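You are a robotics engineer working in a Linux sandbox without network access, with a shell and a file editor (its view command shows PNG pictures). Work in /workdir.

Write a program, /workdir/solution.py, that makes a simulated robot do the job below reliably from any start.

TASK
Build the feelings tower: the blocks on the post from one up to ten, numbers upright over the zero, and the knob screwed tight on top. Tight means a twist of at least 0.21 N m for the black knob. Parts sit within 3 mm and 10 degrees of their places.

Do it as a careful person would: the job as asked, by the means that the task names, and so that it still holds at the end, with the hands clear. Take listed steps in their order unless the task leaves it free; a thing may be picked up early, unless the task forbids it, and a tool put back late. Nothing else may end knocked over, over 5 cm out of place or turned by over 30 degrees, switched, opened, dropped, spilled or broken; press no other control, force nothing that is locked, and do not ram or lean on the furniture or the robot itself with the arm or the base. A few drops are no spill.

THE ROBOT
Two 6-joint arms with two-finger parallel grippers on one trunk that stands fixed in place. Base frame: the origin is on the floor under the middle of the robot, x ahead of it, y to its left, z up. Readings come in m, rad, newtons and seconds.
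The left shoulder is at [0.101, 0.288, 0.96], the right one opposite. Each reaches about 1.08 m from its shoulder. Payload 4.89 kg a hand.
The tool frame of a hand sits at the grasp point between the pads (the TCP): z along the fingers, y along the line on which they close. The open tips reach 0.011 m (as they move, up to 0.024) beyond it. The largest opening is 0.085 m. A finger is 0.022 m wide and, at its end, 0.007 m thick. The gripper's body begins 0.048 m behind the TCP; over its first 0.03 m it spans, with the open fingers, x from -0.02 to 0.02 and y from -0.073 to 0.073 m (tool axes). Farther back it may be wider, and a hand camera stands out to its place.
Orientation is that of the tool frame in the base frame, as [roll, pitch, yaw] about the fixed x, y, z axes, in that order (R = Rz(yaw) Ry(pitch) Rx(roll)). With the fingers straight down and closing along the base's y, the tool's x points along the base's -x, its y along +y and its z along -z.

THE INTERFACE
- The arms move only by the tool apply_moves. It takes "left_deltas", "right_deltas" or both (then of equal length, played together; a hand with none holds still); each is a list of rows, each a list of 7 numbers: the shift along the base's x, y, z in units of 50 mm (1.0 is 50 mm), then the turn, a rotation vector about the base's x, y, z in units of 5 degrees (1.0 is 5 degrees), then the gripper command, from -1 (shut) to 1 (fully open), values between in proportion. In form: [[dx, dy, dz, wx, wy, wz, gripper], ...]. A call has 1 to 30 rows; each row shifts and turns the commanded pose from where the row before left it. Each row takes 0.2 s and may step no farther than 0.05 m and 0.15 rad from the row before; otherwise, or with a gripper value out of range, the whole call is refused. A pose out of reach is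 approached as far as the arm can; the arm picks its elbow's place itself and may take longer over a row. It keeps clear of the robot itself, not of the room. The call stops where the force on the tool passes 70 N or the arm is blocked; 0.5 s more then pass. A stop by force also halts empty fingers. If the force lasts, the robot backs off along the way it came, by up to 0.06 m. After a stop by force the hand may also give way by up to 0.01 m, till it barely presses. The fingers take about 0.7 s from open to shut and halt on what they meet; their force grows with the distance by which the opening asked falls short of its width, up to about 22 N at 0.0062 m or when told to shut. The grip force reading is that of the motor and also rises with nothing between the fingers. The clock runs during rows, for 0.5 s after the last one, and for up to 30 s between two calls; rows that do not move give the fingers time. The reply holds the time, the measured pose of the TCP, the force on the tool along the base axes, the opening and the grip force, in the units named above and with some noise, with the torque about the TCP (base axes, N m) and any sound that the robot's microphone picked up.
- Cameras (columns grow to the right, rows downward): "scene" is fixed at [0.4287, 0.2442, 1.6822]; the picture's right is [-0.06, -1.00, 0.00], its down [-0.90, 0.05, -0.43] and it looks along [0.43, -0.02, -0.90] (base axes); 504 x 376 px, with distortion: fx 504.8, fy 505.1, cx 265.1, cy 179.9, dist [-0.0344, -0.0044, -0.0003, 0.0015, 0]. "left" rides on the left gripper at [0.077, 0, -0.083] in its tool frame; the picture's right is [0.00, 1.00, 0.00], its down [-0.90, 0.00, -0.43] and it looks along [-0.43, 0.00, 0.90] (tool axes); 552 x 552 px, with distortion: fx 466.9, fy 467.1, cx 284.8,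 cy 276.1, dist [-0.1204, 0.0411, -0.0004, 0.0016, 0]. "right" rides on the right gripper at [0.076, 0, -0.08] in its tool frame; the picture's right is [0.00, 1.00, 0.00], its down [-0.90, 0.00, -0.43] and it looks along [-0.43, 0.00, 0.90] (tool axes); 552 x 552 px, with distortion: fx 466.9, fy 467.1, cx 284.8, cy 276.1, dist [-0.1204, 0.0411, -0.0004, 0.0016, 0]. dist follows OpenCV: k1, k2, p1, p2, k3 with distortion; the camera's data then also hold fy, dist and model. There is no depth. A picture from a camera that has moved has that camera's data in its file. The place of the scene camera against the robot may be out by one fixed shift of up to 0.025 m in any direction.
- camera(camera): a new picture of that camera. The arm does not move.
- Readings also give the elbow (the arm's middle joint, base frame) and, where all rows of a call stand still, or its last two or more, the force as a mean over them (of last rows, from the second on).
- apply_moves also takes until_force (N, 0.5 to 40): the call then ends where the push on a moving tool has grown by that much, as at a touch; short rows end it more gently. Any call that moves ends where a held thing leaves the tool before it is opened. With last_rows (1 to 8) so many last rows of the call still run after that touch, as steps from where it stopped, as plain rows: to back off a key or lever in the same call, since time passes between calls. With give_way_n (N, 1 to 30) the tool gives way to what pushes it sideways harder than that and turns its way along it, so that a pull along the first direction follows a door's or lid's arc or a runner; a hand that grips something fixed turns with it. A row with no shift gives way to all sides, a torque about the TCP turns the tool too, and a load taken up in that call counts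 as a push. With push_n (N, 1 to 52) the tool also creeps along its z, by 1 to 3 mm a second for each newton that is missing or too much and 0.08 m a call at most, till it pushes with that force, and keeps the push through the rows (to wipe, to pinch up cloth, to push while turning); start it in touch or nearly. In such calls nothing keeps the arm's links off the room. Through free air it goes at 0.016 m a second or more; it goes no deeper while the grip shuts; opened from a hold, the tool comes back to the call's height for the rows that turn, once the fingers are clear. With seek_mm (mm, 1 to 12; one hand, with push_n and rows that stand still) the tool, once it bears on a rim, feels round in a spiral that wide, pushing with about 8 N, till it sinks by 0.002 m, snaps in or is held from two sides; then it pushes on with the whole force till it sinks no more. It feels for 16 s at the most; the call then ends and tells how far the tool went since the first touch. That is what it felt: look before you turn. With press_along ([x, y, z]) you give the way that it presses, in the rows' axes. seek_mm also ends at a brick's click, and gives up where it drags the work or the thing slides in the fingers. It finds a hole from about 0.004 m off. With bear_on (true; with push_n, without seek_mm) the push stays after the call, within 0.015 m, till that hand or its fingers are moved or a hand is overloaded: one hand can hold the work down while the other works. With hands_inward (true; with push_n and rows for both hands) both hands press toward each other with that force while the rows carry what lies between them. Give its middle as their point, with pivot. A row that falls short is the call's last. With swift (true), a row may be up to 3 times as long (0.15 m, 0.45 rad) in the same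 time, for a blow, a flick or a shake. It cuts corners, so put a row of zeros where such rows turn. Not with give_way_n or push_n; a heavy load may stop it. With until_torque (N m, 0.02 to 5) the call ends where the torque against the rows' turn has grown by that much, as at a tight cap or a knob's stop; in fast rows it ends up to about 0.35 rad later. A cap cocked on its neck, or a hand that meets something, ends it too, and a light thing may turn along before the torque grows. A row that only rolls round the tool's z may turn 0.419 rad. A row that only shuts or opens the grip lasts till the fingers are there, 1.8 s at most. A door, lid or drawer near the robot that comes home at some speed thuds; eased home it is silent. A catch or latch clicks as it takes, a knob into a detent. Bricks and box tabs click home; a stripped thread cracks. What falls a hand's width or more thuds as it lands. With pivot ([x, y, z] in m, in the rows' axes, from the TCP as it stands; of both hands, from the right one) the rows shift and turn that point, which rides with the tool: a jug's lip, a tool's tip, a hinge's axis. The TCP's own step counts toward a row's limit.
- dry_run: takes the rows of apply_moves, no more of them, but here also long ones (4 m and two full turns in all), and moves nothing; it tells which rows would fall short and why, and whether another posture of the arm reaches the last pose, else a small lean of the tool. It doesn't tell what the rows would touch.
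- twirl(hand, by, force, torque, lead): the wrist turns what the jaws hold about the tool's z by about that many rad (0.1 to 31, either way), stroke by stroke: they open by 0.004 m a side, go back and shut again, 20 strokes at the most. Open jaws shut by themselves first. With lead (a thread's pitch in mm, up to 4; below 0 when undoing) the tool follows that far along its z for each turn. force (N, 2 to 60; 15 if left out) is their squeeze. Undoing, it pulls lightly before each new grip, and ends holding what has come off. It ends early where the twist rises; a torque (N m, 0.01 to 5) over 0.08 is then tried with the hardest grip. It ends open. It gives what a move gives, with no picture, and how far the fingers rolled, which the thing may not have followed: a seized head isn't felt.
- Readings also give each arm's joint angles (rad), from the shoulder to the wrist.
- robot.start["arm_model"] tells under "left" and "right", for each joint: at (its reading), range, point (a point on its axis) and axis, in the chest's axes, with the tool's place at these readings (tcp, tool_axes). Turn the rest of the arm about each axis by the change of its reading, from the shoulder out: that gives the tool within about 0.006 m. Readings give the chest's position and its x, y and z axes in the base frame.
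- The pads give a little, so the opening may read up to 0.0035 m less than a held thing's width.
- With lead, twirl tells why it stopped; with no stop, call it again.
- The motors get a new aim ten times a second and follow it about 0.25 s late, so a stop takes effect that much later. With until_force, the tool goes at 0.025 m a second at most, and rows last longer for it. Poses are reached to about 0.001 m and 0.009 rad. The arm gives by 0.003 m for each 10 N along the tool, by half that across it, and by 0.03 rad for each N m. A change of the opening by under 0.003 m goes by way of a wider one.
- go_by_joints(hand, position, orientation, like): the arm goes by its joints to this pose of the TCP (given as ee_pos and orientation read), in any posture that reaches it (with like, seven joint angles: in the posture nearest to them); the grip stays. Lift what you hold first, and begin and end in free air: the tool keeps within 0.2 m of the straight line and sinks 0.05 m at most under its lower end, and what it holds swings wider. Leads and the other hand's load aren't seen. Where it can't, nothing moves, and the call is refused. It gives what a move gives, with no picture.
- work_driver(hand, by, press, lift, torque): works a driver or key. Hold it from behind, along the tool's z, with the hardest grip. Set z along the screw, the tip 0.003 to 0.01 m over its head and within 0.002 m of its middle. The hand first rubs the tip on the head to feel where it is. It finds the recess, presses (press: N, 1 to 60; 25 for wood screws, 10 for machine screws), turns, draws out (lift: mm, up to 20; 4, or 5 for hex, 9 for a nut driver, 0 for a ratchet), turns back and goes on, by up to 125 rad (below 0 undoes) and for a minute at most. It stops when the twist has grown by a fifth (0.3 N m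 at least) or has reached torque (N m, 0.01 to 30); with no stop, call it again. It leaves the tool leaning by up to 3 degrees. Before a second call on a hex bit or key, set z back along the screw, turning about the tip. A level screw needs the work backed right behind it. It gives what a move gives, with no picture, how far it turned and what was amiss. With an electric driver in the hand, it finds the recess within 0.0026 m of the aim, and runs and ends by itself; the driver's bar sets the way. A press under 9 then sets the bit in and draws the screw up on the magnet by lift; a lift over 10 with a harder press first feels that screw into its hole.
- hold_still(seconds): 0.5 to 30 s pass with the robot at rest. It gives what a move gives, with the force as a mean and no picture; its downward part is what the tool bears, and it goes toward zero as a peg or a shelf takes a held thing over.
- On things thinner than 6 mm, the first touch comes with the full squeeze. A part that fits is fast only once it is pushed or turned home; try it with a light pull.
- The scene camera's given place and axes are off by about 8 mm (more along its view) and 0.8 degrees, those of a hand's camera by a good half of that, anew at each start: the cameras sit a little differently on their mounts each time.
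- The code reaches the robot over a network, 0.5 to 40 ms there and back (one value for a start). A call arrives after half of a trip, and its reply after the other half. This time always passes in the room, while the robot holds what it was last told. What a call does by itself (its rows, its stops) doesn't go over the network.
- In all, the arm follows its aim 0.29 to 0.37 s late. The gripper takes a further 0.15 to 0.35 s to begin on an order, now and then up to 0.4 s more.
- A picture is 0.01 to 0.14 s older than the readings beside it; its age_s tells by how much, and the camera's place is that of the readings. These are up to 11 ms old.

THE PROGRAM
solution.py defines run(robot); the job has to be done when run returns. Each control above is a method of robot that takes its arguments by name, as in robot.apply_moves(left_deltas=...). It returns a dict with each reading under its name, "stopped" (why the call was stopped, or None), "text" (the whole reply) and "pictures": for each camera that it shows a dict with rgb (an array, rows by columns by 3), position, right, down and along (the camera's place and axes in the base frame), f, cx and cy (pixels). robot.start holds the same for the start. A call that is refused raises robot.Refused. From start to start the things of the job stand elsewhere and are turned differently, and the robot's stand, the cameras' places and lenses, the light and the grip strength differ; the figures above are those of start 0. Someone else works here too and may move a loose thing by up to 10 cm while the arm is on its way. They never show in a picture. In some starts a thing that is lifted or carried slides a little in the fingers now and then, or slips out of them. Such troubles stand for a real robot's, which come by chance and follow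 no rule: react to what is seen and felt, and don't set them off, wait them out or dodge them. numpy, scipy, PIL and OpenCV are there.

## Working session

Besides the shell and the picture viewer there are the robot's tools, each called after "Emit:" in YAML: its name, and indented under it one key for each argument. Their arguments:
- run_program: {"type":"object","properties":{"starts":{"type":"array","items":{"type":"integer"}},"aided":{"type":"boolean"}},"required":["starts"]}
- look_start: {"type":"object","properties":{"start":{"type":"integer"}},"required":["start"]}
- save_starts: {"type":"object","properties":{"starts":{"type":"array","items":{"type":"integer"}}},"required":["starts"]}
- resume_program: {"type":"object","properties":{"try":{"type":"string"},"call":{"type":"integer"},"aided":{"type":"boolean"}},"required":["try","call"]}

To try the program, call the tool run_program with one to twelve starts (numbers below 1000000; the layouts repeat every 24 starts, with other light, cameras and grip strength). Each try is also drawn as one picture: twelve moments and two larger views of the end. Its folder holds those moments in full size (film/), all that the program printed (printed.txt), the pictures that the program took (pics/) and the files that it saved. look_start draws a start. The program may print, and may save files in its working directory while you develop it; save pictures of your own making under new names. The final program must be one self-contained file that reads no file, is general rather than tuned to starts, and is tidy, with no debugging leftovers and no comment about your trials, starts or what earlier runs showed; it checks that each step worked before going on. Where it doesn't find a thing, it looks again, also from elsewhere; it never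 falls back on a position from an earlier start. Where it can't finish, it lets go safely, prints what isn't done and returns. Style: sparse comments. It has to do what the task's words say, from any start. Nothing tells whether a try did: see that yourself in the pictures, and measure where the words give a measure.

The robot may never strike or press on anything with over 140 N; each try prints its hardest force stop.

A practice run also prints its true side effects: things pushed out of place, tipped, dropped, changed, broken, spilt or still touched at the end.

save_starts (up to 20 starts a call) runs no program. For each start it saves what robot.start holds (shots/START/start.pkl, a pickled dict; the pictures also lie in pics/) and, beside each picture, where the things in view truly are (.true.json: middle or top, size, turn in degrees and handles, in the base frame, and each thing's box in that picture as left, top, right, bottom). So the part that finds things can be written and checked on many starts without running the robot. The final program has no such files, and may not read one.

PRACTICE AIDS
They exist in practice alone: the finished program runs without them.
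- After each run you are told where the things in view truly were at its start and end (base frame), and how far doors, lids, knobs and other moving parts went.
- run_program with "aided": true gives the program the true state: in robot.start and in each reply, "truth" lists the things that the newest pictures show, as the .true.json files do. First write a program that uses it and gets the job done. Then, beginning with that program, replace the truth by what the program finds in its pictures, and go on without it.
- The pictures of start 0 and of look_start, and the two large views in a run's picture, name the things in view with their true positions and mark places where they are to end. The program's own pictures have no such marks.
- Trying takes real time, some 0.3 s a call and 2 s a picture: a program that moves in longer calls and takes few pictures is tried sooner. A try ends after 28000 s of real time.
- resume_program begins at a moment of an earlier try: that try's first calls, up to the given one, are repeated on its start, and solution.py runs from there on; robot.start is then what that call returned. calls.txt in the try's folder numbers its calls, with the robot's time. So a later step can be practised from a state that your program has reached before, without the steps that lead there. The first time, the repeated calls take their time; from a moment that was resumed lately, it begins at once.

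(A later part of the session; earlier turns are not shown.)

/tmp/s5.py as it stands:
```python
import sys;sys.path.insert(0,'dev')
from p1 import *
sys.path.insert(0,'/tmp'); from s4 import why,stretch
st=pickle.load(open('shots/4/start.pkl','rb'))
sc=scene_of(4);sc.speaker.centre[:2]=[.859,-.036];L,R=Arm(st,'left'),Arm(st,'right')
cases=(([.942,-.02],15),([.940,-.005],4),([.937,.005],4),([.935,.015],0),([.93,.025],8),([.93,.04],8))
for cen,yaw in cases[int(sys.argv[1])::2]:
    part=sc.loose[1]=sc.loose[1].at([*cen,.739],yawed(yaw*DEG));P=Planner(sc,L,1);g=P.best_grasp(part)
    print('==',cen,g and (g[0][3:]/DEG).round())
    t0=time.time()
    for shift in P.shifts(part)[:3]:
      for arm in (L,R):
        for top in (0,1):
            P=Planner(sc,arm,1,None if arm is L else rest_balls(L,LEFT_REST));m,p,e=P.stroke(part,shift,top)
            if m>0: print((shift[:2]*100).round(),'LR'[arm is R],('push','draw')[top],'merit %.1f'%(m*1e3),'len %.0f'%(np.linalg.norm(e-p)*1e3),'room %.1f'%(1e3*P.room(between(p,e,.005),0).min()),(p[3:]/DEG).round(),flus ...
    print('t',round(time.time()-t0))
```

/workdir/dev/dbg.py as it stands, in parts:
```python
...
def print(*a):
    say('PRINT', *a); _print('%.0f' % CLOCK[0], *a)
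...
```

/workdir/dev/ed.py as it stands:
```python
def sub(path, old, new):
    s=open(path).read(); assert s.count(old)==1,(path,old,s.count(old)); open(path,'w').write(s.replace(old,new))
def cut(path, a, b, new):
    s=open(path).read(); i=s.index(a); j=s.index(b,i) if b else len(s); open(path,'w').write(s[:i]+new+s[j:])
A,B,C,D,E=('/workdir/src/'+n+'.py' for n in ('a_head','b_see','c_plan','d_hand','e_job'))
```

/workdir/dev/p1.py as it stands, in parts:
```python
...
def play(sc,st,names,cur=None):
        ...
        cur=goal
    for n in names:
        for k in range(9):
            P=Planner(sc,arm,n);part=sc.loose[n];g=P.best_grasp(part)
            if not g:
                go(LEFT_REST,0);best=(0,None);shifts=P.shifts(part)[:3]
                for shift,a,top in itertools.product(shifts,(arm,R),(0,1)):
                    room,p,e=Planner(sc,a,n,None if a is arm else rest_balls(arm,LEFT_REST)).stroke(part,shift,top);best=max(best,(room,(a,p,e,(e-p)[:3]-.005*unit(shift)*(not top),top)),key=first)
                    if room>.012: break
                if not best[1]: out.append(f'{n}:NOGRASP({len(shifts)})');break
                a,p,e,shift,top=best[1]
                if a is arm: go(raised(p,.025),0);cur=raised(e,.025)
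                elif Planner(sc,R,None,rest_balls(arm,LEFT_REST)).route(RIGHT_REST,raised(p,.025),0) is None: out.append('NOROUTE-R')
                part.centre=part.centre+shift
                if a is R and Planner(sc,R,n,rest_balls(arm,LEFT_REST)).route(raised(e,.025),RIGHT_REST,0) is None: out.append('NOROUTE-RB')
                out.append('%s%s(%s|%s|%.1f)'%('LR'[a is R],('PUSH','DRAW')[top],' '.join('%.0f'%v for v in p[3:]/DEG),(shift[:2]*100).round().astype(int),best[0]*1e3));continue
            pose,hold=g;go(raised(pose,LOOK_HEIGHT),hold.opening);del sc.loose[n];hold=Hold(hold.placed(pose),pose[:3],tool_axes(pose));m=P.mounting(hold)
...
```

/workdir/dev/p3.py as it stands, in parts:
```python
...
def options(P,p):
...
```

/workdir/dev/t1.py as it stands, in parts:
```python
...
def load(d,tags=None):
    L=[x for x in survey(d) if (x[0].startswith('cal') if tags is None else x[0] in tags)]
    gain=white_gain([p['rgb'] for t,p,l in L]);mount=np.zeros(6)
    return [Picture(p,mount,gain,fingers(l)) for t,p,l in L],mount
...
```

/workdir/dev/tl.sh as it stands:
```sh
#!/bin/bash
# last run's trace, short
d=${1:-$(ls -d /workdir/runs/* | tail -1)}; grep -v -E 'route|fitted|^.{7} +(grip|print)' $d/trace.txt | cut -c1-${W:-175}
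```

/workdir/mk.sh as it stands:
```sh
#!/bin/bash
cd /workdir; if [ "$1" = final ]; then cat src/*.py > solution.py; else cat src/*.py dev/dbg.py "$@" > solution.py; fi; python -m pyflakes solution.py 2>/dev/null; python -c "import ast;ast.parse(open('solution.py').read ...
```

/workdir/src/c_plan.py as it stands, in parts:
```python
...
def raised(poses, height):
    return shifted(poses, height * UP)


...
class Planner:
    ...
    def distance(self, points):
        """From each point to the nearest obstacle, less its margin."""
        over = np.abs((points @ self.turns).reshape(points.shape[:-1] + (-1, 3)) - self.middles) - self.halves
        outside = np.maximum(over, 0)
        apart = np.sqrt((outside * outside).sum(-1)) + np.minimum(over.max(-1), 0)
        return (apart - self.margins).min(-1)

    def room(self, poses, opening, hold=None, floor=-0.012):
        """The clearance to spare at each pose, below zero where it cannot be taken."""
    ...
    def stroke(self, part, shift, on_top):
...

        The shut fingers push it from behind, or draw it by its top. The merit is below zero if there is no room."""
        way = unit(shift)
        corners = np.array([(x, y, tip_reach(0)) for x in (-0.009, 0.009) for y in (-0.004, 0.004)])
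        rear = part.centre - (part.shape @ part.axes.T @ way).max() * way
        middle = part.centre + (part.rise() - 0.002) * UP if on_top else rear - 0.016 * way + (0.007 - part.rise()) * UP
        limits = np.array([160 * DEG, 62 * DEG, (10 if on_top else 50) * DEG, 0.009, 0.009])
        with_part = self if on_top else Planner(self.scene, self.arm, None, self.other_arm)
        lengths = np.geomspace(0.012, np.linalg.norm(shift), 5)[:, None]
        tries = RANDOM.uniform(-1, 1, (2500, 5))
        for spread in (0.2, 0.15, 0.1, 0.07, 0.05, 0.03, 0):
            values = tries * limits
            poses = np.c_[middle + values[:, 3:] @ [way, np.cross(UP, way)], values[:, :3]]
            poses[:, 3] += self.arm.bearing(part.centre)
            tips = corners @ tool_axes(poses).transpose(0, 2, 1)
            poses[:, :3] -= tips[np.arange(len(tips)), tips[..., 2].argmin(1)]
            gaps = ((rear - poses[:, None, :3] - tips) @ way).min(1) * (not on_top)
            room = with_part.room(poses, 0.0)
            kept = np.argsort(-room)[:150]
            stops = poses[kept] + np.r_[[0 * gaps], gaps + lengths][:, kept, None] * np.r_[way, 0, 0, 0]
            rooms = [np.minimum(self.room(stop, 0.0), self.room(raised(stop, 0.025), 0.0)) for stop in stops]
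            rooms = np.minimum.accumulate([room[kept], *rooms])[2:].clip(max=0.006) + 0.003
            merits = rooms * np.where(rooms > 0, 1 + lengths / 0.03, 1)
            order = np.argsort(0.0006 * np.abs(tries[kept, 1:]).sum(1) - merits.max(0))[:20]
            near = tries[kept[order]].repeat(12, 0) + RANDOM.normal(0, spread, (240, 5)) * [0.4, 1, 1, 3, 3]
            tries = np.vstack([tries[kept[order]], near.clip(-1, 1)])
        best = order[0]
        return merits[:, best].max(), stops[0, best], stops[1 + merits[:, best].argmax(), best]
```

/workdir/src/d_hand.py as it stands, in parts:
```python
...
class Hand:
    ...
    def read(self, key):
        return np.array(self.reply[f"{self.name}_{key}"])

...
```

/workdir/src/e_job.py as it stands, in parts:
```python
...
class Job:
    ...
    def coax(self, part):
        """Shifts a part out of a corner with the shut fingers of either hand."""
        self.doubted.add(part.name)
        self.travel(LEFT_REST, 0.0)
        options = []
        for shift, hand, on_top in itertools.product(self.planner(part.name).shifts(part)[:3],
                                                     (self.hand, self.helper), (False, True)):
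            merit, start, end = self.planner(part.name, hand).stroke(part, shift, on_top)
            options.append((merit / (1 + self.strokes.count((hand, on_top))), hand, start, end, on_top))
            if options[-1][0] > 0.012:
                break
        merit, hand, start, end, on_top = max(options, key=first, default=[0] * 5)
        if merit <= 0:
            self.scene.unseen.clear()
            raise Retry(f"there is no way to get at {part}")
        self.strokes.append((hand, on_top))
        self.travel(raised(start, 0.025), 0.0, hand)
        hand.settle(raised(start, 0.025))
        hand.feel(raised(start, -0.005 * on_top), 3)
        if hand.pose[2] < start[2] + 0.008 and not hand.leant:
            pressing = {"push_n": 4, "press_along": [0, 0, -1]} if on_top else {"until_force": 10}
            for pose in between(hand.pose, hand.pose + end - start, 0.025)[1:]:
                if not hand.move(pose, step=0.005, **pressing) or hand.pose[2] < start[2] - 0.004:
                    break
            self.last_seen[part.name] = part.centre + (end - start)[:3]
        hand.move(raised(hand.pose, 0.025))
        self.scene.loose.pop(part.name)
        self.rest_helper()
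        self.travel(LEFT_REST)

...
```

```bash
cd /workdir; cat > /tmp/l1.py <<'EOF'
import pickle,sys,numpy as np
L=pickle.load(open(sys.argv[1]+'/log.pkl','rb'));a,b=float(sys.argv[2]),float(sys.argv[3])
for i,(m,k,o) in enumerate(L):
    if a<=o['time_s']<=b and m=='apply_moves':
        h='left' if 'left_deltas' in k else 'right';r=np.array(k[h+'_deltas'])
        print(i,'%.1f'%o['time_s'],h,len(r),(r[:,:3].sum(0)*50).round(1),{x:y for x,y in k.items() if 'deltas' not in x},(np.array(o[h+'_ee_pos'])*1e3).round(1),o[h+'_force'],(o['stopped'] or '')[:50],[ (x[:60],str(o[x])[:80]) for x in o if 'joints allow' in x])
EOF
python /tmp/l1.py runs/025_start4 130 139; python /tmp/l1.py runs/025_start4 187 193;  python /tmp/l1.py runs/025_start4 248 254; python /tmp/l1.py runs/025_start4 435 442; python /tmp/l1.py runs/025_start52 393 402
```

```text
Traceback (most recent call last):
  File "/tmp/l1.py", line 4, in <module>
    if a<=o['time_s']<=b and m=='apply_moves':
          ~^^^^^^^^^^
KeyError: 'time_s'
Traceback (most recent call last):
  File "/tmp/l1.py", line 4, in <module>
    if a<=o['time_s']<=b and m=='apply_moves':
          ~^^^^^^^^^^
KeyError: 'time_s'
Traceback (most recent call last):
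  File "/tmp/l1.py", line 4, in <module>
    if a<=o['time_s']<=b and m=='apply_moves':
          ~^^^^^^^^^^
KeyError: 'time_s'
Traceback (most recent call last):
  File "/tmp/l1.py", line 4, in <module>
    if a<=o['time_s']<=b and m=='apply_moves':
          ~^^^^^^^^^^
KeyError: 'time_s'
Traceback (most recent call last):
  File "/tmp/l1.py", line 4, in <module>
    if a<=o['time_s']<=b and m=='apply_moves':
          ~^^^^^^^^^^
KeyError: 'time_s'
```

```bash
cd /workdir; sed -i "s/if a<=o\['time_s'\]<=b and m=='apply_moves'/if m=='apply_moves' and a<=o['time_s']<=b/" /tmp/l1.py; cp /tmp/l1.py dev/l1.py; for a in "4 130 139" "4 187 193" "4 248 254" "4 435 442" "52 393 402"; do python dev/l1.py runs/025_start$a; echo; done
```

```text
28 132.0 right 26 [ 465.8  268.6 -315.5] {} [945.2 -60.2 784.7] [-0.5, 0.0, -0.1]  [("right joints allow a turn about the tool's z of", '[2.793, -3.142]')]
29 133.1 right 2 [-0.7 -2.  -0.1] {} [944.4 -62.3 784.5] [0.4, 0.2, 0.8]  [("right joints allow a turn about the tool's z of", '[2.793, -3.142]')]
30 135.0 right 4 [  0.1   0.1 -24.9] {'until_force': 3} [945.3 -63.2 759.6] [0.3, 0.6, 0.7]  [("right joints allow a turn about the tool's z of", '[2.793, -3.142]')]
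31 136.4 right 4 [-6.2 10.7  0. ] {'until_force': 10} [938.4 -52.3 760. ] [-0.3, 0.0, -0.5]  [("right joints allow a turn about the tool's z of", '[2.793, -3.142]')]
32 137.5 right 2 [ 0.  0. 25.] {} [938.3 -52.4 785.1] [-0.5, -1.4, -0.5]  [("right joints allow a turn about the tool's z of", '[2.793, -3.142]')]

40 187.6 right 2 [ 0.9  0.3 -0.6] {} [948.7 -61.5 784.1] [0.2, 0.0, 0.6]  [("right joints allow a turn about the tool's z of", '[2.793, -3.316]')]
41 189.4 right 4 [ -0.1   0.4 -25. ] {'until_force': 3} [948.6 -60.7 759.4] [-0.1, -0.1, 0.6]  [("right joints allow a turn about the tool's z of", '[2.793, -3.316]')]
42 190.9 right 4 [-5.8 10.   0. ] {'until_force': 10} [943.7 -50.9 759.3] [-0.6, 0.2, 0.3]  [("right joints allow a turn about the tool's z of", '[2.793, -3.316]')]
43 191.9 right 2 [ 0.  0. 25.] {} [943.  -51.  784.4] [0.1, 0.6, 0.3]  [("right joints allow a turn about the tool's z of", '[2.793, -3.316]')]

55 248.4 right 2 [-0.3  0.6 -0. ] {} [946.6 -59.9 784. ] [-0.1, -0.5, -0.1]  [("right joints allow a turn about the tool's z of", '[2.793, -3.142]')]
56 250.2 right 4 [  0.5  -0.4 -24.9] {'until_force': 3} [947.3 -60.2 758.4] [-0.2, 0.2, 1.0]  [("right joints allow a turn about the tool's z of", '[2.793, -3.142]')]
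57 251.7 right 4 [-5.4  9.4  0. ] {'until_force': 10} [941.7 -50.7 758.7] [0.3, 0.6, 0.1]  [("right joints allow a turn about the tool's z of", '[2.793, -3.316]')]
58 252.8 right 2 [ 0.  0. 25.] {} [941.8 -50.7 783.4] [0.4, 0.2, 1.4]  [("right joints allow a turn about the tool's z of", '[2.793, -3.316]')]

92 435.5 left 2 [-0.5  0.6 -0.2] {} [934.2  -1.5 796.7] [-1.6, -0.2, -0.1]  [("left joints allow a turn about the tool's z of", '[4.712, -1.396]')]
93 437.4 left 5 [ -0.5   0.6 -30.1] {'until_force': 3} [ 9.334e+02 -3.000e-01  7.744e+02] [-0.1, 0.6, 0.8] stopped in row 5 (left hand): the force on the too [("left joints allow a turn about the tool's z of", '[4.712, -1.396]')]
94 438.8 left 4 [-3.1 11.6  0. ] {'push_n': 4, 'press_along': [0, 0, -1]} [930.9  11.3 775.1] [0.4, -1.8, 5.6]  [("left joints allow a turn about the tool's z of", '[4.712, -1.396]')]
95 439.9 left 2 [ 0.  0. 25.] {} [930.4  11.6 797.8] [-1.3, -0.6, 0.4]  [("left joints allow a turn about the tool's z of", '[4.712, -1.396]')]

88 393.5 left 2 [ 0.2 -0.6  0.2] {} [926.4  27.6 793. ] [0.2, -0.1, -0.6]  [("left joints allow a turn about the tool's z of", '[5.934, -0.175]')]
89 395.3 left 5 [  0.1  -0.4 -30.9] {'until_force': 3} [926.3  26.4 770.5] [-0.5, 0.3, 1.1] stopped in row 4 (left hand): the force on the too [("left joints allow a turn about the tool's z of", '[5.934, -0.175]')]
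90 397.1 left 6 [-17.6  17.6   0. ] {'push_n': 4, 'press_along': [0, 0, -1]} [909.7  44.9 770.3] [1.6, 0.2, 4.9]  [("left joints allow a turn about the tool's z of", '[5.934, -0.175]')]
91 399.1 left 7 [-18.6  16.7   0.2] {'push_n': 4, 'press_along': [0, 0, -1]} [890.8  61.5 764.9] [-0.6, -0.6, 0.2]  [("left joints allow a turn about the tool's z of", '[5.76, -0.175]')]
92 400.1 left 2 [ 0.  0. 25.] {} [890.4  61.8 790.7] [0.5, 0.2, 0.8]  [("left joints allow a turn about the tool's z of", '[5.76, -0.175]')]
```

```bash
cd /workdir; python - <<'EOF'
exec(open('dev/ed.py').read())
cut(C,"            gaps = ((rear - poses","            order = np.argsort(0.0006",
'''            room = with_part.room(poses, 0.0)
            kept = np.argsort(-room)[:150]
            misses = part.distance((poses[:, None, :3] + tips)[kept] + slack[:, None, None, None] * way).min(2)
            gaps = slack[misses.clip(min=0).argmin(0)] * (not on_top)
            stops = poses[kept] + np.r_[[0 * gaps], gaps + lengths][..., None] * np.r_[way, 0, 0, 0]
            rooms = [np.minimum(self.room(stop, 0.0), self.room(raised(stop, 0.025), 0.0)) for stop in stops]
            rooms = np.minimum.accumulate([room[kept], *rooms])[2:].clip(max=0.003) + 0.003
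            merits = rooms * np.where(rooms > 0, 1 + lengths / 0.015, 1)
''')
sub(C,"        lengths = np.geomspace(0.012, np.linalg.norm(shift), 5)[:, None]\n","        lengths, slack = np.geomspace(0.008, np.linalg.norm(shift), 5)[:, None], np.arange(0, 0.04, 0.001)\n")
sub(E,"if options[-1][0] > 0.012:","if options[-1][0] > 0.015:")
sub('dev/p1.py',"if room>.012: break","if room>.015: break")
EOF
ls /tmp/s4.py /tmp/s5.py; sed -n '/    def stroke/,$p' src/c_plan.py
```

```text
/tmp/s4.py
/tmp/s5.py
    def stroke(self, part, shift, on_top):
        """(Merit, start, end) of the best stroke that takes the part some way along the shift.

        The shut fingers push it from behind, or draw it by its top. The merit is below zero if there is no room."""
        way = unit(shift)
        corners = np.array([(x, y, tip_reach(0)) for x in (-0.009, 0.009) for y in (-0.004, 0.004)])
        rear = part.centre - (part.shape @ part.axes.T @ way).max() * way
        middle = part.centre + (part.rise() - 0.002) * UP if on_top else rear - 0.016 * way + (0.007 - part.rise()) * UP
        limits = np.array([160 * DEG, 62 * DEG, (10 if on_top else 50) * DEG, 0.009, 0.009])
        with_part = self if on_top else Planner(self.scene, self.arm, None, self.other_arm)
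        lengths, slack = np.geomspace(0.008, np.linalg.norm(shift), 5)[:, None], np.arange(0, 0.04, 0.001)
        tries = RANDOM.uniform(-1, 1, (2500, 5))
        for spread in (0.2, 0.15, 0.1, 0.07, 0.05, 0.03, 0):
            values = tries * limits
            poses = np.c_[middle + values[:, 3:] @ [way, np.cross(UP, way)], values[:, :3]]
            poses[:, 3] += self.arm.bearing(part.centre)
            tips = corners @ tool_axes(poses).transpose(0, 2, 1)
            poses[:, :3] -= tips[np.arange(len(tips)), tips[..., 2].argmin(1)]
            room = with_part.room(poses, 0.0)
            kept = np.argsort(-room)[:150]
            misses = part.distance((poses[:, None, :3] + tips)[kept] + slack[:, None, None, None] * way).min(2)
            gaps = slack[misses.clip(min=0).argmin(0)] * (not on_top)
            stops = poses[kept] + np.r_[[0 * gaps], gaps + lengths][..., None] * np.r_[way, 0, 0, 0]
            rooms = [np.minimum(self.room(stop, 0.0), self.room(raised(stop, 0.025), 0.0)) for stop in stops]
            rooms = np.minimum.accumulate([room[kept], *rooms])[2:].clip(max=0.003) + 0.003
            merits = rooms * np.where(rooms > 0, 1 + lengths / 0.015, 1)
            order = np.argsort(0.0006 * np.abs(tries[kept, 1:]).sum(1) - merits.max(0))[:20]
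            near = tries[kept[order]].repeat(12, 0) + RANDOM.normal(0, spread, (240, 5)) * [0.4, 1, 1, 3, 3]
            tries = np.vstack([tries[kept[order]], near.clip(-1, 1)])
        best = order[0]
        return merits[:, best].max(), stops[0, best], stops[1 + merits[:, best].argmax(), best]
```

```bash
cd /workdir; cp /tmp/s4.py /tmp/s5.py dev/; sed -i 's/cases=.*/cases=(([.942,-.02],15),([.940,-.012],6),([.940,-.005],4),([.937,.002],4))/' /tmp/s5.py; export OMP_NUM_THREADS=1; (python /tmp/s5.py 0 > /tmp/pa.txt 2>&1 & python /tmp/s5.py 1 > /tmp/pb.txt 2>&1; wait); cat /tmp/pa.txt /tmp/pb.txt
```

```text
base [0.060368 0.419876 0.9601  ] [ 0.060032 -0.420124  0.9601  ] sheet [0.97170905 0.23667466 0.73      ] -0.5729386976835024
== [0.942, -0.02] None
[-2.  8.] R push merit 10.3 len 24 room 2.3 [ -5.  -9. -42.]
[-3. 10.] R push merit 12.0 len 24 room 3.2 [ -3.  -5. -37.]
[-5.  9.] R push merit 8.7 len 20 room 2.7 [ -7.  -6. -38.]
t 21
== [0.94, -0.005] None
[-2.  8.] L draw merit 4.8 len 8 room 0.1 [ 99. -28.  -4.]
[-2.  8.] R push merit 4.4 len 29 room -0.7 [-142.  -24.   22.]
[-4.  7.] L draw merit 1.5 len 8 room -2.0 [102. -28.  -4.]
[-4.  7.] R push merit 6.8 len 18 room 1.4 [-142.  -24.   15.]
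[-3.  5.] L draw merit 1.9 len 8 room -1.7 [ 94. -27.  -1.]
[-3.  5.] R push merit 3.8 len 25 room -0.5 [-141.  -23.   12.]
t 21
base [0.060368 0.419876 0.9601  ] [ 0.060032 -0.420124  0.9601  ] sheet [0.97170905 0.23667466 0.73      ] -0.5729386976835024
== [0.94, -0.012] None
[-3.  5.] R push merit 6.3 len 17 room 1.2 [-143.  -22.   16.]
[-2.  8.] L draw merit 0.6 len 8 room -2.6 [-78.  29.   4.]
[-2.  8.] R push merit 7.0 len 18 room 1.6 [ -4.  -7. -40.]
[-4.  7.] R push merit 6.9 len 15 room 1.5 [ -5.  -7. -40.]
t 22
== [0.937, 0.002] None
[-2.  8.] L draw merit 8.5 len 14 room 1.4 [-103.   24.   -7.]
[-2.  8.] R push merit 1.0 len 21 room -2.4 [ -5. -10. -45.]
[-3.  5.] L draw merit 6.1 len 8 room 1.0 [110. -25.  -8.]
[-3.  5.] R push merit 4.5 len 17 room -0.0 [-142.  -25.   20.]
[-4.  7.] L draw merit 8.8 len 14 room 1.5 [ 90. -26.  -1.]
[-4.  7.] R push merit 4.8 len 17 room 0.1 [-142.  -25.   19.]
t 21
```

```bash
cd /workdir; ./mk.sh; mkdir -p bak; cp -r src bak/src_1220
```

```text
(no output)
```

Emit:
run_program:
  starts: [100,51,55,58,60,61]

```text
start 100: the program ran to its end; ended at 1030 s after 402 calls; force stops 0; side effects: none; picture: runs/026_start100/film.png
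truly, at the start (base frame, m): tower stand middle [0.793, 0.202, 0.839], turned -94.0 degrees; number one block middle [0.941, -0.02, 0.739], turned 15.0 degrees; number two block middle [0.723, 0.438, 0.739], turned 158.0 degrees; number three block middle [0.905, 0.308, 0.739], turned 104.0 degrees; number four block middle [0.666, 0.176, 0.739], turned -137.0 degrees; number five block middle [0.875, 0.498, 0.739], turned -72.0 degrees; number six block middle [0.9, 0.125, 0.739], turned 177.0 degrees; number seven block middle [0.725, 0.344, 0.739], turned -121.0 degrees; number eight block middle [0.804, 0.065, 0.739], turned 95.0 degrees; number nine block middle [0.826, 0.338, 0.739], turned -76.0 degrees; number ten block middle [0.658, 0.063, 0.739], turned -114.0 degrees; black knob middle [0.901, 0.205, 0.741], turned 136.0 degrees; blue plug middle [0.646, -0.128, 0.737], turned 0.0 degrees; green plug middle [0.68, -0.052, 0.737], turned 0.0 degrees; white plug middle [0.714, -0.128, 0.737], turned 0.0 degrees; red plug middle [0.748, -0.052, 0.737], turned 0.0 degrees
truly, at the end (base frame, m): tower stand middle [0.793, 0.202, 0.839], turned -94.0 degrees; number one block middle [0.793, 0.201, 0.767], turned -94.0 degrees; number two block middle [0.793, 0.202, 0.785], turned -94.0 degrees; number three block middle [0.794, 0.202, 0.803], turned -94.0 degrees; number four block middle [0.794, 0.202, 0.821], turned -94.0 degrees; number five block middle [0.793, 0.202, 0.839], turned -94.0 degrees; number six block middle [0.793, 0.202, 0.857], turned -94.0 degrees; number seven block middle [0.793, 0.201, 0.875], turned -94.0 degrees; number eight block middle [0.793, 0.201, 0.893], turned -95.0 degrees; number nine block middle [0.793, 0.202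, 0.911], turned -95.0 degrees; number ten block middle [0.793, 0.201, 0.929], turned -94.0 degrees; black knob middle [0.793, 0.202, 0.948], turned 151.0 degrees; blue plug middle [0.646, -0.128, 0.737], turned 0.0 degrees
298 Trying again: block 1 slipped from the fingers
318 Trying again: block 1 slipped from the fingers
332 Trying again: block 1 lies otherwise than thought
1030 The tower is built and the knob is tight.
calls 403 cpu 106 odd 3

start 51: the program ran to its end; ended at 745 s after 344 calls; force stops 0; side effects: none; picture: runs/026_start51/film.png
truly, at the start (base frame, m): tower stand middle [0.808, 0.234, 0.839], turned -90.0 degrees; number one block middle [0.907, 0.208, 0.739], turned -59.0 degrees; number two block middle [0.852, 0.37, 0.739], turned 31.0 degrees; number three block middle [0.713, 0.424, 0.739], turned -21.0 degrees; number four block middle [0.77, 0.111, 0.739], turned -64.0 degrees; number five block middle [0.71, 0.336, 0.739], turned 121.0 degrees; number six block middle [0.917, 0.082, 0.739], turned -41.0 degrees; number seven block middle [0.684, 0.544, 0.739], turned 29.0 degrees; number eight block middle [0.917, 0.29, 0.739], turned 68.0 degrees; number nine block middle [0.922, 0.384, 0.739], turned 103.0 degrees; number ten block middle [0.677, 0.053, 0.739], turned -44.0 degrees; black knob middle [0.797, 0.497, 0.741], turned 143.0 degrees; door lever middle [0.439, 0.666, 1.021], turned to -0.0 degrees (shut 0.0, open 40.0); blue plug middle [0.646, -0.128, 0.737], turned 0.0 degrees; green plug middle [0.68, -0.052, 0.737], turned 0.0 degrees; white plug middle [0.714, -0.128, 0.737], turned 0.0 degrees
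truly, at the end (base frame, m): tower stand middle [0.808, 0.234, 0.839], turned -91.0 degrees; number one block middle [0.809, 0.234, 0.767], turned -91.0 degrees; number two block middle [0.808, 0.234, 0.785], turned -90.0 degrees; number three block middle [0.809, 0.234, 0.803], turned -91.0 degrees; number four block middle [0.808, 0.234, 0.821], turned -91.0 degrees; number five block middle [0.809, 0.235, 0.839], turned -90.0 degrees; number six block middle [0.809, 0.234, 0.857], turned -91.0 degrees; number seven block middle [0.808, 0.234, 0.875], turned -91.0 degrees; number eight block middle [0.808, 0.234, 0.893], turned -91.0 degrees; number nine block middle [0.808, 0.234, 0.911], turned -91.0 degrees; number ten block middle [0.808, 0.234, 0.929], turned -91.0 degrees; black knob middle [0.808, 0.234, 0.948], turned 66.0 degrees; blue plug middle [0.646, -0.128, 0.737], turned 0.0 degrees
truly, parts that move: door lever turns from 0 (shut) to 40 (open) degrees: -0 at the start, -0 to -0 on the way, -0 at the end
473 Trying again: the fingers did not close on the knob
745 The tower is built and the knob is tight.
calls 345 cpu 17 odd 1

start 55: the program ran to its end; ended at 649 s after 281 calls; force stops 0; side effects: none; picture: runs/026_start55/film.png
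truly, at the start (base frame, m): tower stand middle [0.809, 0.24, 0.839], turned -92.0 degrees; number one block middle [0.928, 0.073, 0.739], turned 99.0 degrees; number two block middle [0.68, 0.252, 0.739], turned 80.0 degrees; number three block middle [0.837, 0.519, 0.739], turned -51.0 degrees; number four block middle [0.674, 0.189, 0.739], turned -8.0 degrees; number five block middle [0.833, 0.354, 0.739], turned 14.0 degrees; number six block middle [0.838, 0.061, 0.739], turned -137.0 degrees; number seven block middle [0.673, 0.382, 0.739], turned -3.0 degrees; number eight block middle [0.751, 0.129, 0.739], turned 4.0 degrees; number nine block middle [0.74, 0.453, 0.739], turned 98.0 degrees; number ten block middle [0.752, 0.044, 0.739], turned -59.0 degrees; black knob middle [0.745, 0.376, 0.741], turned 60.0 degrees; door lever middle [0.439, 0.666, 1.021], turned to -0.0 degrees (shut 0.0, open 40.0); blue plug middle [0.646, -0.128, 0.737], turned 0.0 degrees; green plug middle [0.68, -0.052, 0.737], turned 0.0 degrees; white plug middle [0.714, -0.128, 0.737], turned 0.0 degrees
truly, at the end (base frame, m): tower stand middle [0.81, 0.24, 0.839], turned -92.0 degrees; number one block middle [0.81, 0.24, 0.767], turned -92.0 degrees; number two block middle [0.809, 0.24, 0.785], turned -92.0 degrees; number three block middle [0.81, 0.24, 0.803], turned -92.0 degrees; number four block middle [0.81, 0.24, 0.821], turned -92.0 degrees; number five block middle [0.81, 0.241, 0.839], turned -92.0 degrees; number six block middle [0.81, 0.24, 0.857], turned -91.0 degrees; number seven block middle [0.809, 0.24, 0.875], turned -92.0 degrees; number eight block middle [0.81, 0.241, 0.893], turned -92.0 degrees; number nine block middle [0.809, 0.24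, 0.911], turned -92.0 degrees; number ten block middle [0.809, 0.241, 0.929], turned -92.0 degrees; black knob middle [0.81, 0.24, 0.948], turned 32.0 degrees; door lever middle [0.439, 0.666, 1.021], turned to -0.0 degrees (shut 0.0, open 40.0); blue plug middle [0.646, -0.128, 0.737], turned 0.0 degrees
truly, parts that move: door lever turns from 0 (shut) to 40 (open) degrees: -0 at the start, -0 to -0 on the way, -0 at the end; door turns from 0 (shut) to 100 (open) degrees: 0 at the start, 0 to 0 on the way, 0 at the end
50 Trying again: block 1 lies otherwise than thought
649 The tower is built and the knob is tight.
calls 282 cpu 12 odd 1

start 58: the program ran to its end; ended at 650 s after 288 calls; force stops 0; side effects: none; picture: runs/026_start58/film.png
truly, at the start (base frame, m): tower stand middle [0.788, 0.166, 0.839], turned -95.0 degrees; number one block middle [0.948, 0.059, 0.739], turned -133.0 degrees; number two block middle [0.667, 0.368, 0.739], turned -38.0 degrees; number three block middle [0.899, 0.392, 0.739], turned -114.0 degrees; number four block middle [0.672, 0.152, 0.739], turned -103.0 degrees; number five block middle [0.826, 0.51, 0.739], turned 30.0 degrees; number six block middle [0.85, 0.039, 0.739], turned 35.0 degrees; number seven block middle [0.669, 0.279, 0.739], turned 110.0 degrees; number eight block middle [0.74, -0.022, 0.739], turned 167.0 degrees; number nine block middle [0.791, 0.335, 0.739], turned 135.0 degrees; number ten block middle [0.674, 0.079, 0.739], turned 9.0 degrees; black knob middle [0.904, 0.237, 0.741], turned 164.0 degrees; blue plug middle [0.646, -0.178, 0.737], turned 0.0 degrees; green plug middle [0.68, -0.102, 0.737], turned 0.0 degrees; white plug middle [0.714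, -0.178, 0.737], turned 0.0 degrees; red plug middle [0.748, -0.102, 0.737], turned 0.0 degrees
truly, at the end (base frame, m): tower stand middle [0.788, 0.165, 0.839], turned -94.0 degrees; number one block middle [0.788, 0.165, 0.767], turned -94.0 degrees; number two block middle [0.789, 0.165, 0.785], turned -94.0 degrees; number three block middle [0.789, 0.166, 0.803], turned -94.0 degrees; number four block middle [0.789, 0.165, 0.821], turned -95.0 degrees; number five block middle [0.788, 0.166, 0.839], turned -94.0 degrees; number six block middle [0.789, 0.165, 0.857], turned -94.0 degrees; number seven block middle [0.788, 0.166, 0.875], turned -94.0 degrees; number eight block middle [0.789, 0.165, 0.893], turned -94.0 degrees; number nine block middle [0.789, 0.165, 0.911], turned -95.0 degrees; number ten block middle [0.789, 0.166, 0.929], turned -95.0 degrees; black knob middle [0.788, 0.165, 0.948], turned 145.0 degrees; blue plug middle [0.646, -0.178, 0.737], turned 0.0 degrees
truly, parts that move: door turns from 0 (shut) to 100 (open) degrees: 0 at the start, 0 to 0 on the way, 0 at the end
250 Trying again: block 7 lies otherwise than thought
650 The tower is built and the knob is tight.
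calls 289 cpu 13 odd 1

start 60: the program ran to its end; ended at 778 s after 362 calls; force stops 0; side effects: none; picture: runs/026_start60/film.png
truly, at the start (base frame, m): tower stand middle [0.808, 0.198, 0.839], turned 95.0 degrees; number one block middle [0.807, -0.024, 0.739], turned 6.0 degrees; number two block middle [0.922, 0.18, 0.739], turned -135.0 degrees; number three block middle [0.706, 0.205, 0.739], turned -118.0 degrees; number four block middle [0.637, 0.119, 0.739], turned -79.0 degrees; number five block middle [0.743, 0.37, 0.739], turned -25.0 degrees; number six block middle [0.897, 0.031, 0.739], turned -97.0 degrees; number seven block middle [0.918, 0.362, 0.739], turned 157.0 degrees; number eight block middle [0.764, 0.061, 0.739], turned -79.0 degrees; number nine block middle [0.917, 0.272, 0.739], turned -38.0 degrees; number ten block middle [0.671, 0.022, 0.739], turned -126.0 degrees; black knob middle [0.812, 0.32, 0.741], turned 75.0 degrees; green plug middle [0.68, -0.102, 0.737], turned 0.0 degrees; blue plug middle [0.646, -0.178, 0.737], turned 0.0 degrees; white plug middle [0.714, -0.178, 0.737], turned 0.0 degrees; red plug middle [0.748, -0.102, 0.737], turned 0.0 degrees
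truly, at the end (base frame, m): tower stand middle [0.808, 0.199, 0.839], turned 96.0 degrees; number one block middle [0.808, 0.199, 0.767], turned 96.0 degrees; number two block middle [0.808, 0.198, 0.785], turned 96.0 degrees; number three block middle [0.807, 0.198, 0.803], turned 96.0 degrees; number four block middle [0.808, 0.199, 0.821], turned 96.0 degrees; number five block middle [0.808, 0.199, 0.839], turned 96.0 degrees; number six block middle [0.808, 0.198, 0.857], turned 96.0 degrees; number seven block middle [0.807, 0.198, 0.875], turned 95.0 degrees; number eight block middle [0.808, 0.198, 0.893], turned 96.0 degrees; number nine block middle [0.808, 0.198, 0.911], turned 96.0 degrees; number ten block middle [0.808, 0.198, 0.929], turned 95.0 degrees; black knob middle [0.808, 0.199, 0.948], turned 46.0 degrees; blue plug middle [0.646, -0.178, 0.737], turned 0.0 degrees
778 The tower is built and the knob is tight.
calls 363 cpu 17 odd 1

start 61: the program ran to its end; ended at 743 s after 379 calls; force stops 0; side effects: none; picture: runs/026_start61/film.png
truly, at the start (base frame, m): tower stand middle [0.85, 0.287, 0.839], turned -67.0 degrees; number one block middle [0.737, 0.154, 0.739], turned 72.0 degrees; number two block middle [0.671, 0.175, 0.739], turned 1.0 degrees; number three block middle [0.801, 0.422, 0.739], turned 22.0 degrees; number four block middle [0.829, 0.161, 0.739], turned -169.0 degrees; number five block middle [0.72, 0.483, 0.739], turned -33.0 degrees; number six block middle [0.916, 0.125, 0.739], turned -135.0 degrees; number seven block middle [0.669, 0.397, 0.739], turned -140.0 degrees; number eight block middle [0.754, 0.073, 0.739], turned -180.0 degrees; number nine block middle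 [0.698, 0.248, 0.739], turned -39.0 degrees; number ten block middle [0.64, 0.112, 0.739], turned 4.0 degrees; black knob middle [0.79, 0.502, 0.741], turned -63.0 degrees; door lever middle [0.439, 0.716, 1.021], turned to -0.0 degrees (shut 0.0, open 40.0); blue plug middle [0.646, -0.078, 0.737], turned 0.0 degrees; green plug middle [0.68, -0.002, 0.737], turned 0.0 degrees; white plug middle [0.714, -0.078, 0.737], turned 0.0 degrees
truly, at the end (base frame, m): tower stand middle [0.85, 0.287, 0.839], turned -67.0 degrees; number one block middle [0.85, 0.286, 0.767], turned -67.0 degrees; number two block middle [0.851, 0.287, 0.785], turned -67.0 degrees; number three block middle [0.851, 0.287, 0.803], turned -68.0 degrees; number four block middle [0.851, 0.287, 0.821], turned -68.0 degrees; number five block middle [0.851, 0.287, 0.839], turned -68.0 degrees; number six block middle [0.85, 0.286, 0.857], turned -68.0 degrees; number seven block middle [0.851, 0.287, 0.875], turned -68.0 degrees; number eight block middle [0.85, 0.287, 0.893], turned -67.0 degrees; number nine block middle [0.851, 0.287, 0.911], turned -67.0 degrees; number ten block middle [0.85, 0.286, 0.929], turned -67.0 degrees; black knob middle [0.85, 0.287, 0.948], turned -127.0 degrees
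truly, parts that move: door lever turns from 0 (shut) to 40 (open) degrees: -0 at the start, -0 to -0 on the way, -0 at the end
44 Trying again: block 1 is not where it was
743 The tower is built and the knob is tight.
calls 380 cpu 15 odd 1
```

```bash
cd /workdir; grep -h '!!' runs/026_*/trace.txt | cut -c1-200; for s in 100 51 55 58 60 61; do echo $s narrow $(grep -c narrow runs/026_start$s/trace.txt) routes $(grep -c route runs/026_start$s/trace.txt) $(grep -E 'twirl|knob_gap' runs/026_start$s/trace.txt | sed -E 's/\(.*\)//' | tr -s ' ' | tr '\n' ';' | cut -c1-420); done; W=165 dev/tl.sh runs/026_start100 | awk '$1>270 && $1<345'; W=165 dev/tl.sh runs/026_start51 | awk '$1>460 && $1<500'
```

```text
 297.6 !! call 73 stopped in row 3 (left hand): the held thing left the tool; the commanded pose is now the measured one
 317.6 !! call 86 stopped in row 4 (left hand): the held thing left the tool; the commanded pose is now the measured one
1014.6 !! call 395 the twist at the wrist rose to the torque asked for
 731.4 !! call 337 the twist at the wrist rose to the torque asked for
 635.1 !! call 274 the twist at the wrist rose to the torque asked for
 635.1 !! call 281 the twist at the wrist rose to the torque asked for
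 763.6 !! call 355 the twist at the wrist rose to the torque asked for
 727.9 !! call 372 the twist at the wrist rose to the torque asked for
100 narrow 5 routes 62 858.2 twirl 9.425 0.15 -> False rolled 9.425 w 0.0435 ; 911.5 twirl 9.425 0.34 -> False rolled 9.425 w 0.0435 ; 955.3 twirl 9.425 0.34 -> False rolled 9.425 w 0.0431 ; 998.8 twirl 9.425 0.34 -> False rolled 9.425 w 0.0431 ;1014.6 twirl 9.425 0.34 -> True rolled 0.14 w 0.0431 ;1020.8 knob_gap -> -0.0003942 ;
51 narrow 3 routes 40 568.8 twirl 9.425 0.15 -> False rolled 9.425 w 0.0448 ; 621.7 twirl 9.425 0.34 -> False rolled 9.425 w 0.0448 ; 666.8 twirl 9.425 0.34 -> False rolled 9.425 w 0.0448 ; 713.2 twirl 9.425 0.34 -> False rolled 9.425 w 0.0449 ; 731.4 twirl 9.425 0.34 -> True rolled 0.908 w 0.0449 ; 737.6 knob_gap -> -0.00101 ;
55 narrow 1 routes 34 475.0 twirl 9.425 0.15 -> False rolled 9.425 w 0.0446 ; 530.6 twirl 9.425 0.34 -> False rolled 9.425 w 0.0446 ; 576.1 twirl 9.425 0.34 -> False rolled 9.425 w 0.0446 ; 620.5 twirl 9.425 0.34 -> False rolled 9.425 w 0.0446 ; 635.1 twirl 9.425 0.34 -> True rolled 0.122 w 0.0446 ; 640.8 knob_gap -> -0.0001927 ;
58 narrow 0 routes 32 480.4 twirl 9.425 0.15 -> False rolled 9.425 w 0.0449 ; 533.9 twirl 9.425 0.34 -> False rolled 9.425 w 0.0449 ; 577.0 twirl 9.425 0.34 -> False rolled 9.425 w 0.0449 ; 620.6 twirl 9.425 0.34 -> False rolled 9.425 w 0.0447 ; 635.1 twirl 9.425 0.34 -> True rolled 0.14 w 0.0448 ; 641.7 knob_gap -> -0.0009783 ;
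60 narrow 2 routes 46 612.8 twirl 9.425 0.15 -> False rolled 9.425 w 0.0443 ; 665.7 twirl 9.425 0.34 -> False rolled 9.425 w 0.0443 ; 707.4 twirl 9.425 0.34 -> False rolled 9.425 w 0.0443 ; 749.8 twirl 9.425 0.34 -> False rolled 9.425 w 0.0443 ; 763.6 twirl 9.425 0.34 -> True rolled 0.157 w 0.0443 ; 769.8 knob_gap -> -0.001007 ;
61 narrow 0 routes 48 567.9 twirl 9.425 0.15 -> False rolled 9.425 w 0.0442 ; 626.9 twirl 9.425 0.34 -> False rolled 9.425 w 0.0442 ; 670.3 twirl 9.425 0.34 -> False rolled 9.425 w 0.0442 ; 713.5 twirl 9.425 0.34 -> False rolled 9.425 w 0.0442 ; 727.9 twirl 9.425 0.34 -> True rolled 0.14 w 0.0442 ; 734.2 knob_gap -> -0.000872 ;
 278.9 print stand[792.2, 202.2, 747.4] yaw -94 up 1.00 lead 1.50
 278.9 > search 1
 278.9  detect 1 [pic65] -> True 1[910.6, 44.9, 738.9] yaw 25 up 1.00 
 281.6  examine 1[910.6, 44.9, 738.9] yaw 25 up 1.00 pic65 -> True 1[911.3, 45.1, 738.9] yaw 24 up 1.00 
 281.6 print 1[911.3, 45.1, 738.9] yaw 24 up 1.00 lead 1.05
 281.6 > pick 1[911.3, 45.1, 738.9] yaw 24 up 1.00
 281.6  best_grasp 1[911.3, 45.1, 738.9] yaw 24 up 1.00 -> [(907.4 66.7 753.7|100.3 -56.0 0.0) hold[-0.0, 0.0, 26.5]]  
 289.1  confirm 1 pic69 -> True 1[911.8, 44.0, 738.9] yaw 24 up 1.00 share 0.79 
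 291.0  feel (907.9 65.6 788.7|100.2 -56.0 0.0) 8 -> False (906.3 64.6 789.6|100.7 -55.7 -0.2) F [-0.1, -0.2, -0.1] 
 293.4  feel (907.9 65.6 753.7|100.2 -56.0 -0.0) 6 -> False (907.6 64.8 754.7|100.1 -56.2 -0.2) F [0.2, -0.2, -0.1] 
 297.6 !! call 73 stopped in row 3 (left hand): the held thing left the tool; the commanded pose is now the measured one
 297.6 PRINT Trying again: block 1 slipped from the fingers
 297.6 > recover 1
 300.2 print stand[792.2, 202.2, 747.4] yaw -94 up 1.00 lead 1.50
 300.2 > search 1
 300.2  detect 1 [pic76] -> True 1[914.0, 39.1, 738.9] yaw 13 up 1.00 
 305.0  examine 1[914.0, 39.1, 738.9] yaw 13 up 1.00 pic76 -> True 1[913.5, 41.0, 738.9] yaw 13 up 1.00 
 305.0 print 1[913.5, 41.0, 738.9] yaw 13 up 1.00 lead 1.05
 305.0 > pick 1[913.5, 41.0, 738.9] yaw 13 up 1.00
 305.0  best_grasp 1[913.5, 41.0, 738.9] yaw 13 up 1.00 -> [(906.7 70.1 753.7|103.0 -56.0 0.0) hold[4.5, -0.0, 33.1]]  
 309.0  confirm 1 pic82 -> True 1[913.4, 40.9, 738.9] yaw 13 up 1.00 share 0.85 
 311.2  feel (906.7 70.0 788.7|103.0 -56.0 0.0) 8 -> False (906.4 70.2 787.6|103.5 -56.0 -0.3) F [-0.7, -0.3, 1.2] 
 313.4  feel (906.7 70.0 753.7|103.0 -56.0 -0.0) 6 -> False (906.0 70.3 753.1|103.5 -56.0 -0.3) F [0.3, -0.7, -0.6] 
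 317.6 !! call 86 stopped in row 4 (left hand): the held thing left the tool; the commanded pose is now the measured one
 317.6 PRINT Trying again: block 1 slipped from the fingers
 317.6 > recover 1
 320.2 print stand[792.2, 202.2, 747.4] yaw -94 up 1.00 lead 1.50
 320.2 > search 1
 320.2  detect 1 [pic89] -> True 1[918.3, 68.4, 738.9] yaw 165 up 1.00 
 323.0  examine 1[918.3, 68.4, 738.9] yaw 165 up 1.00 pic89 -> True 1[918.3, 68.5, 738.9] yaw 165 up 1.00 
 323.0 print 1[918.3, 68.5, 738.9] yaw -15 up 1.00 lead 1.00
 323.0 > pick 1[918.3, 68.5, 738.9] yaw -15 up 1.00
 323.0  best_grasp 1[918.3, 68.5, 738.9] yaw -15 up 1.00 -> [(918.3 70.8 755.8|-90.8 8.0 0.0) hold[-0.0, 0.0, 17.1]]  
 331.6  confirm 1 pic94 -> True 1[918.9, 68.1, 738.9] yaw -15 up 1.00 share 1.00 
 331.6 PRINT Trying again: block 1 lies otherwise than thought
 331.6 print stand[792.2, 202.2, 747.4] yaw -94 up 1.00 lead 1.50
 331.6 print 1[918.9, 68.1, 738.9] yaw -15 up 1.00 lead 1.05
 331.6 > pick 1[918.9, 68.1, 738.9] yaw -15 up 1.00
 331.6  best_grasp 1[918.9, 68.1, 738.9] yaw -15 up 1.00 -> None  
 331.6  > coax 1[918.9, 68.1, 738.9] yaw -15 up 1.00
 336.1   shifts 1[918.9, 68.1, 738.9] yaw -15 up 1.00 -> [[-0.039, -0.01, 0.0] [-0.04, 0.0, 0.0] [-0.039, 0.01, 0.0] ..9]  
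 463.5  confirm knob pic279 -> True knob[796.5, 497.1, 741.4] yaw 10 up 1.00 share 0.85 
 465.4  feel (794.6 489.6 793.9|76.4 24.0 0.0) 8 -> False (796.1 489.3 793.9|76.5 23.9 0.1) F [0.3, 0.5, -0.4] 
 467.7  feel (794.6 489.6 758.9|76.4 24.0 -0.0) 6 -> False (793.3 490.9 758.8|76.4 24.3 -0.1) F [-0.3, 0.2, 1.0] 
 473.2 PRINT Trying again: the fingers did not close on the knob
 473.2 > search knob
 475.4  examine knob[799.2, 565.4, 741.4] yaw -12 up 1.00 pic286 -> True knob[799.3, 565.4, 741.4] yaw 1 up 1.00 
 475.4 > pick knob[799.3, 565.4, 741.4] yaw 1 up 1.00
 475.4  best_grasp knob[799.3, 565.4, 741.4] yaw 1 up 1.00 -> [(797.2 551.6 758.0|81.4 40.0 0.0) hold[0.0, -0.0, 21.6]]  
 478.6  confirm knob pic290 -> True knob[798.8, 565.3, 741.4] yaw 1 up 1.00 share 0.95 
 480.6  feel (796.7 551.5 793.0|81.4 40.0 0.0) 8 -> False (797.2 551.4 792.9|81.5 40.0 -0.1) F [0.1, 0.0, -1.2] 
 482.9  feel (796.7 551.5 758.0|81.4 40.0 -0.0) 6 -> False (797.4 551.3 758.6|81.0 39.9 -0.1) F [-0.7, 0.0, 0.1] 
 485.6  inspect -> True hold[0.3, 0.2, 22.2] knob[798.4, 566.3, 800.5] yaw 1 up 1.00 share 0.67 
 485.6 > screw
 485.6  > lay_down
 491.0   feel (777.9 396.5 757.7|29.3 39.9 0.0) 4 -> False (779.6 396.7 759.1|29.2 39.9 -0.2) F [0.1, -0.2, 0.1] 
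 493.5 > pick knob[791.7, 403.8, 741.4] yaw -51 up 1.00
 493.5  best_grasp knob[791.7, 403.8, 741.4] yaw -51 up 1.00 -> [(791.7 403.8 759.8|9.3 0.0 0.0) hold[0.0, 0.0, 18.3]]  
 496.9  confirm knob pic301 -> True knob[791.8, 404.1, 741.4] yaw -49 up 1.00 share 0.73 
 498.8  feel (791.8 404.1 794.8|9.3 -0.0 -0.0) 8 -> False (793.2 404.7 795.3|9.2 -0.0 0.2) F [-0.7, -0.6, 0.0] 
```

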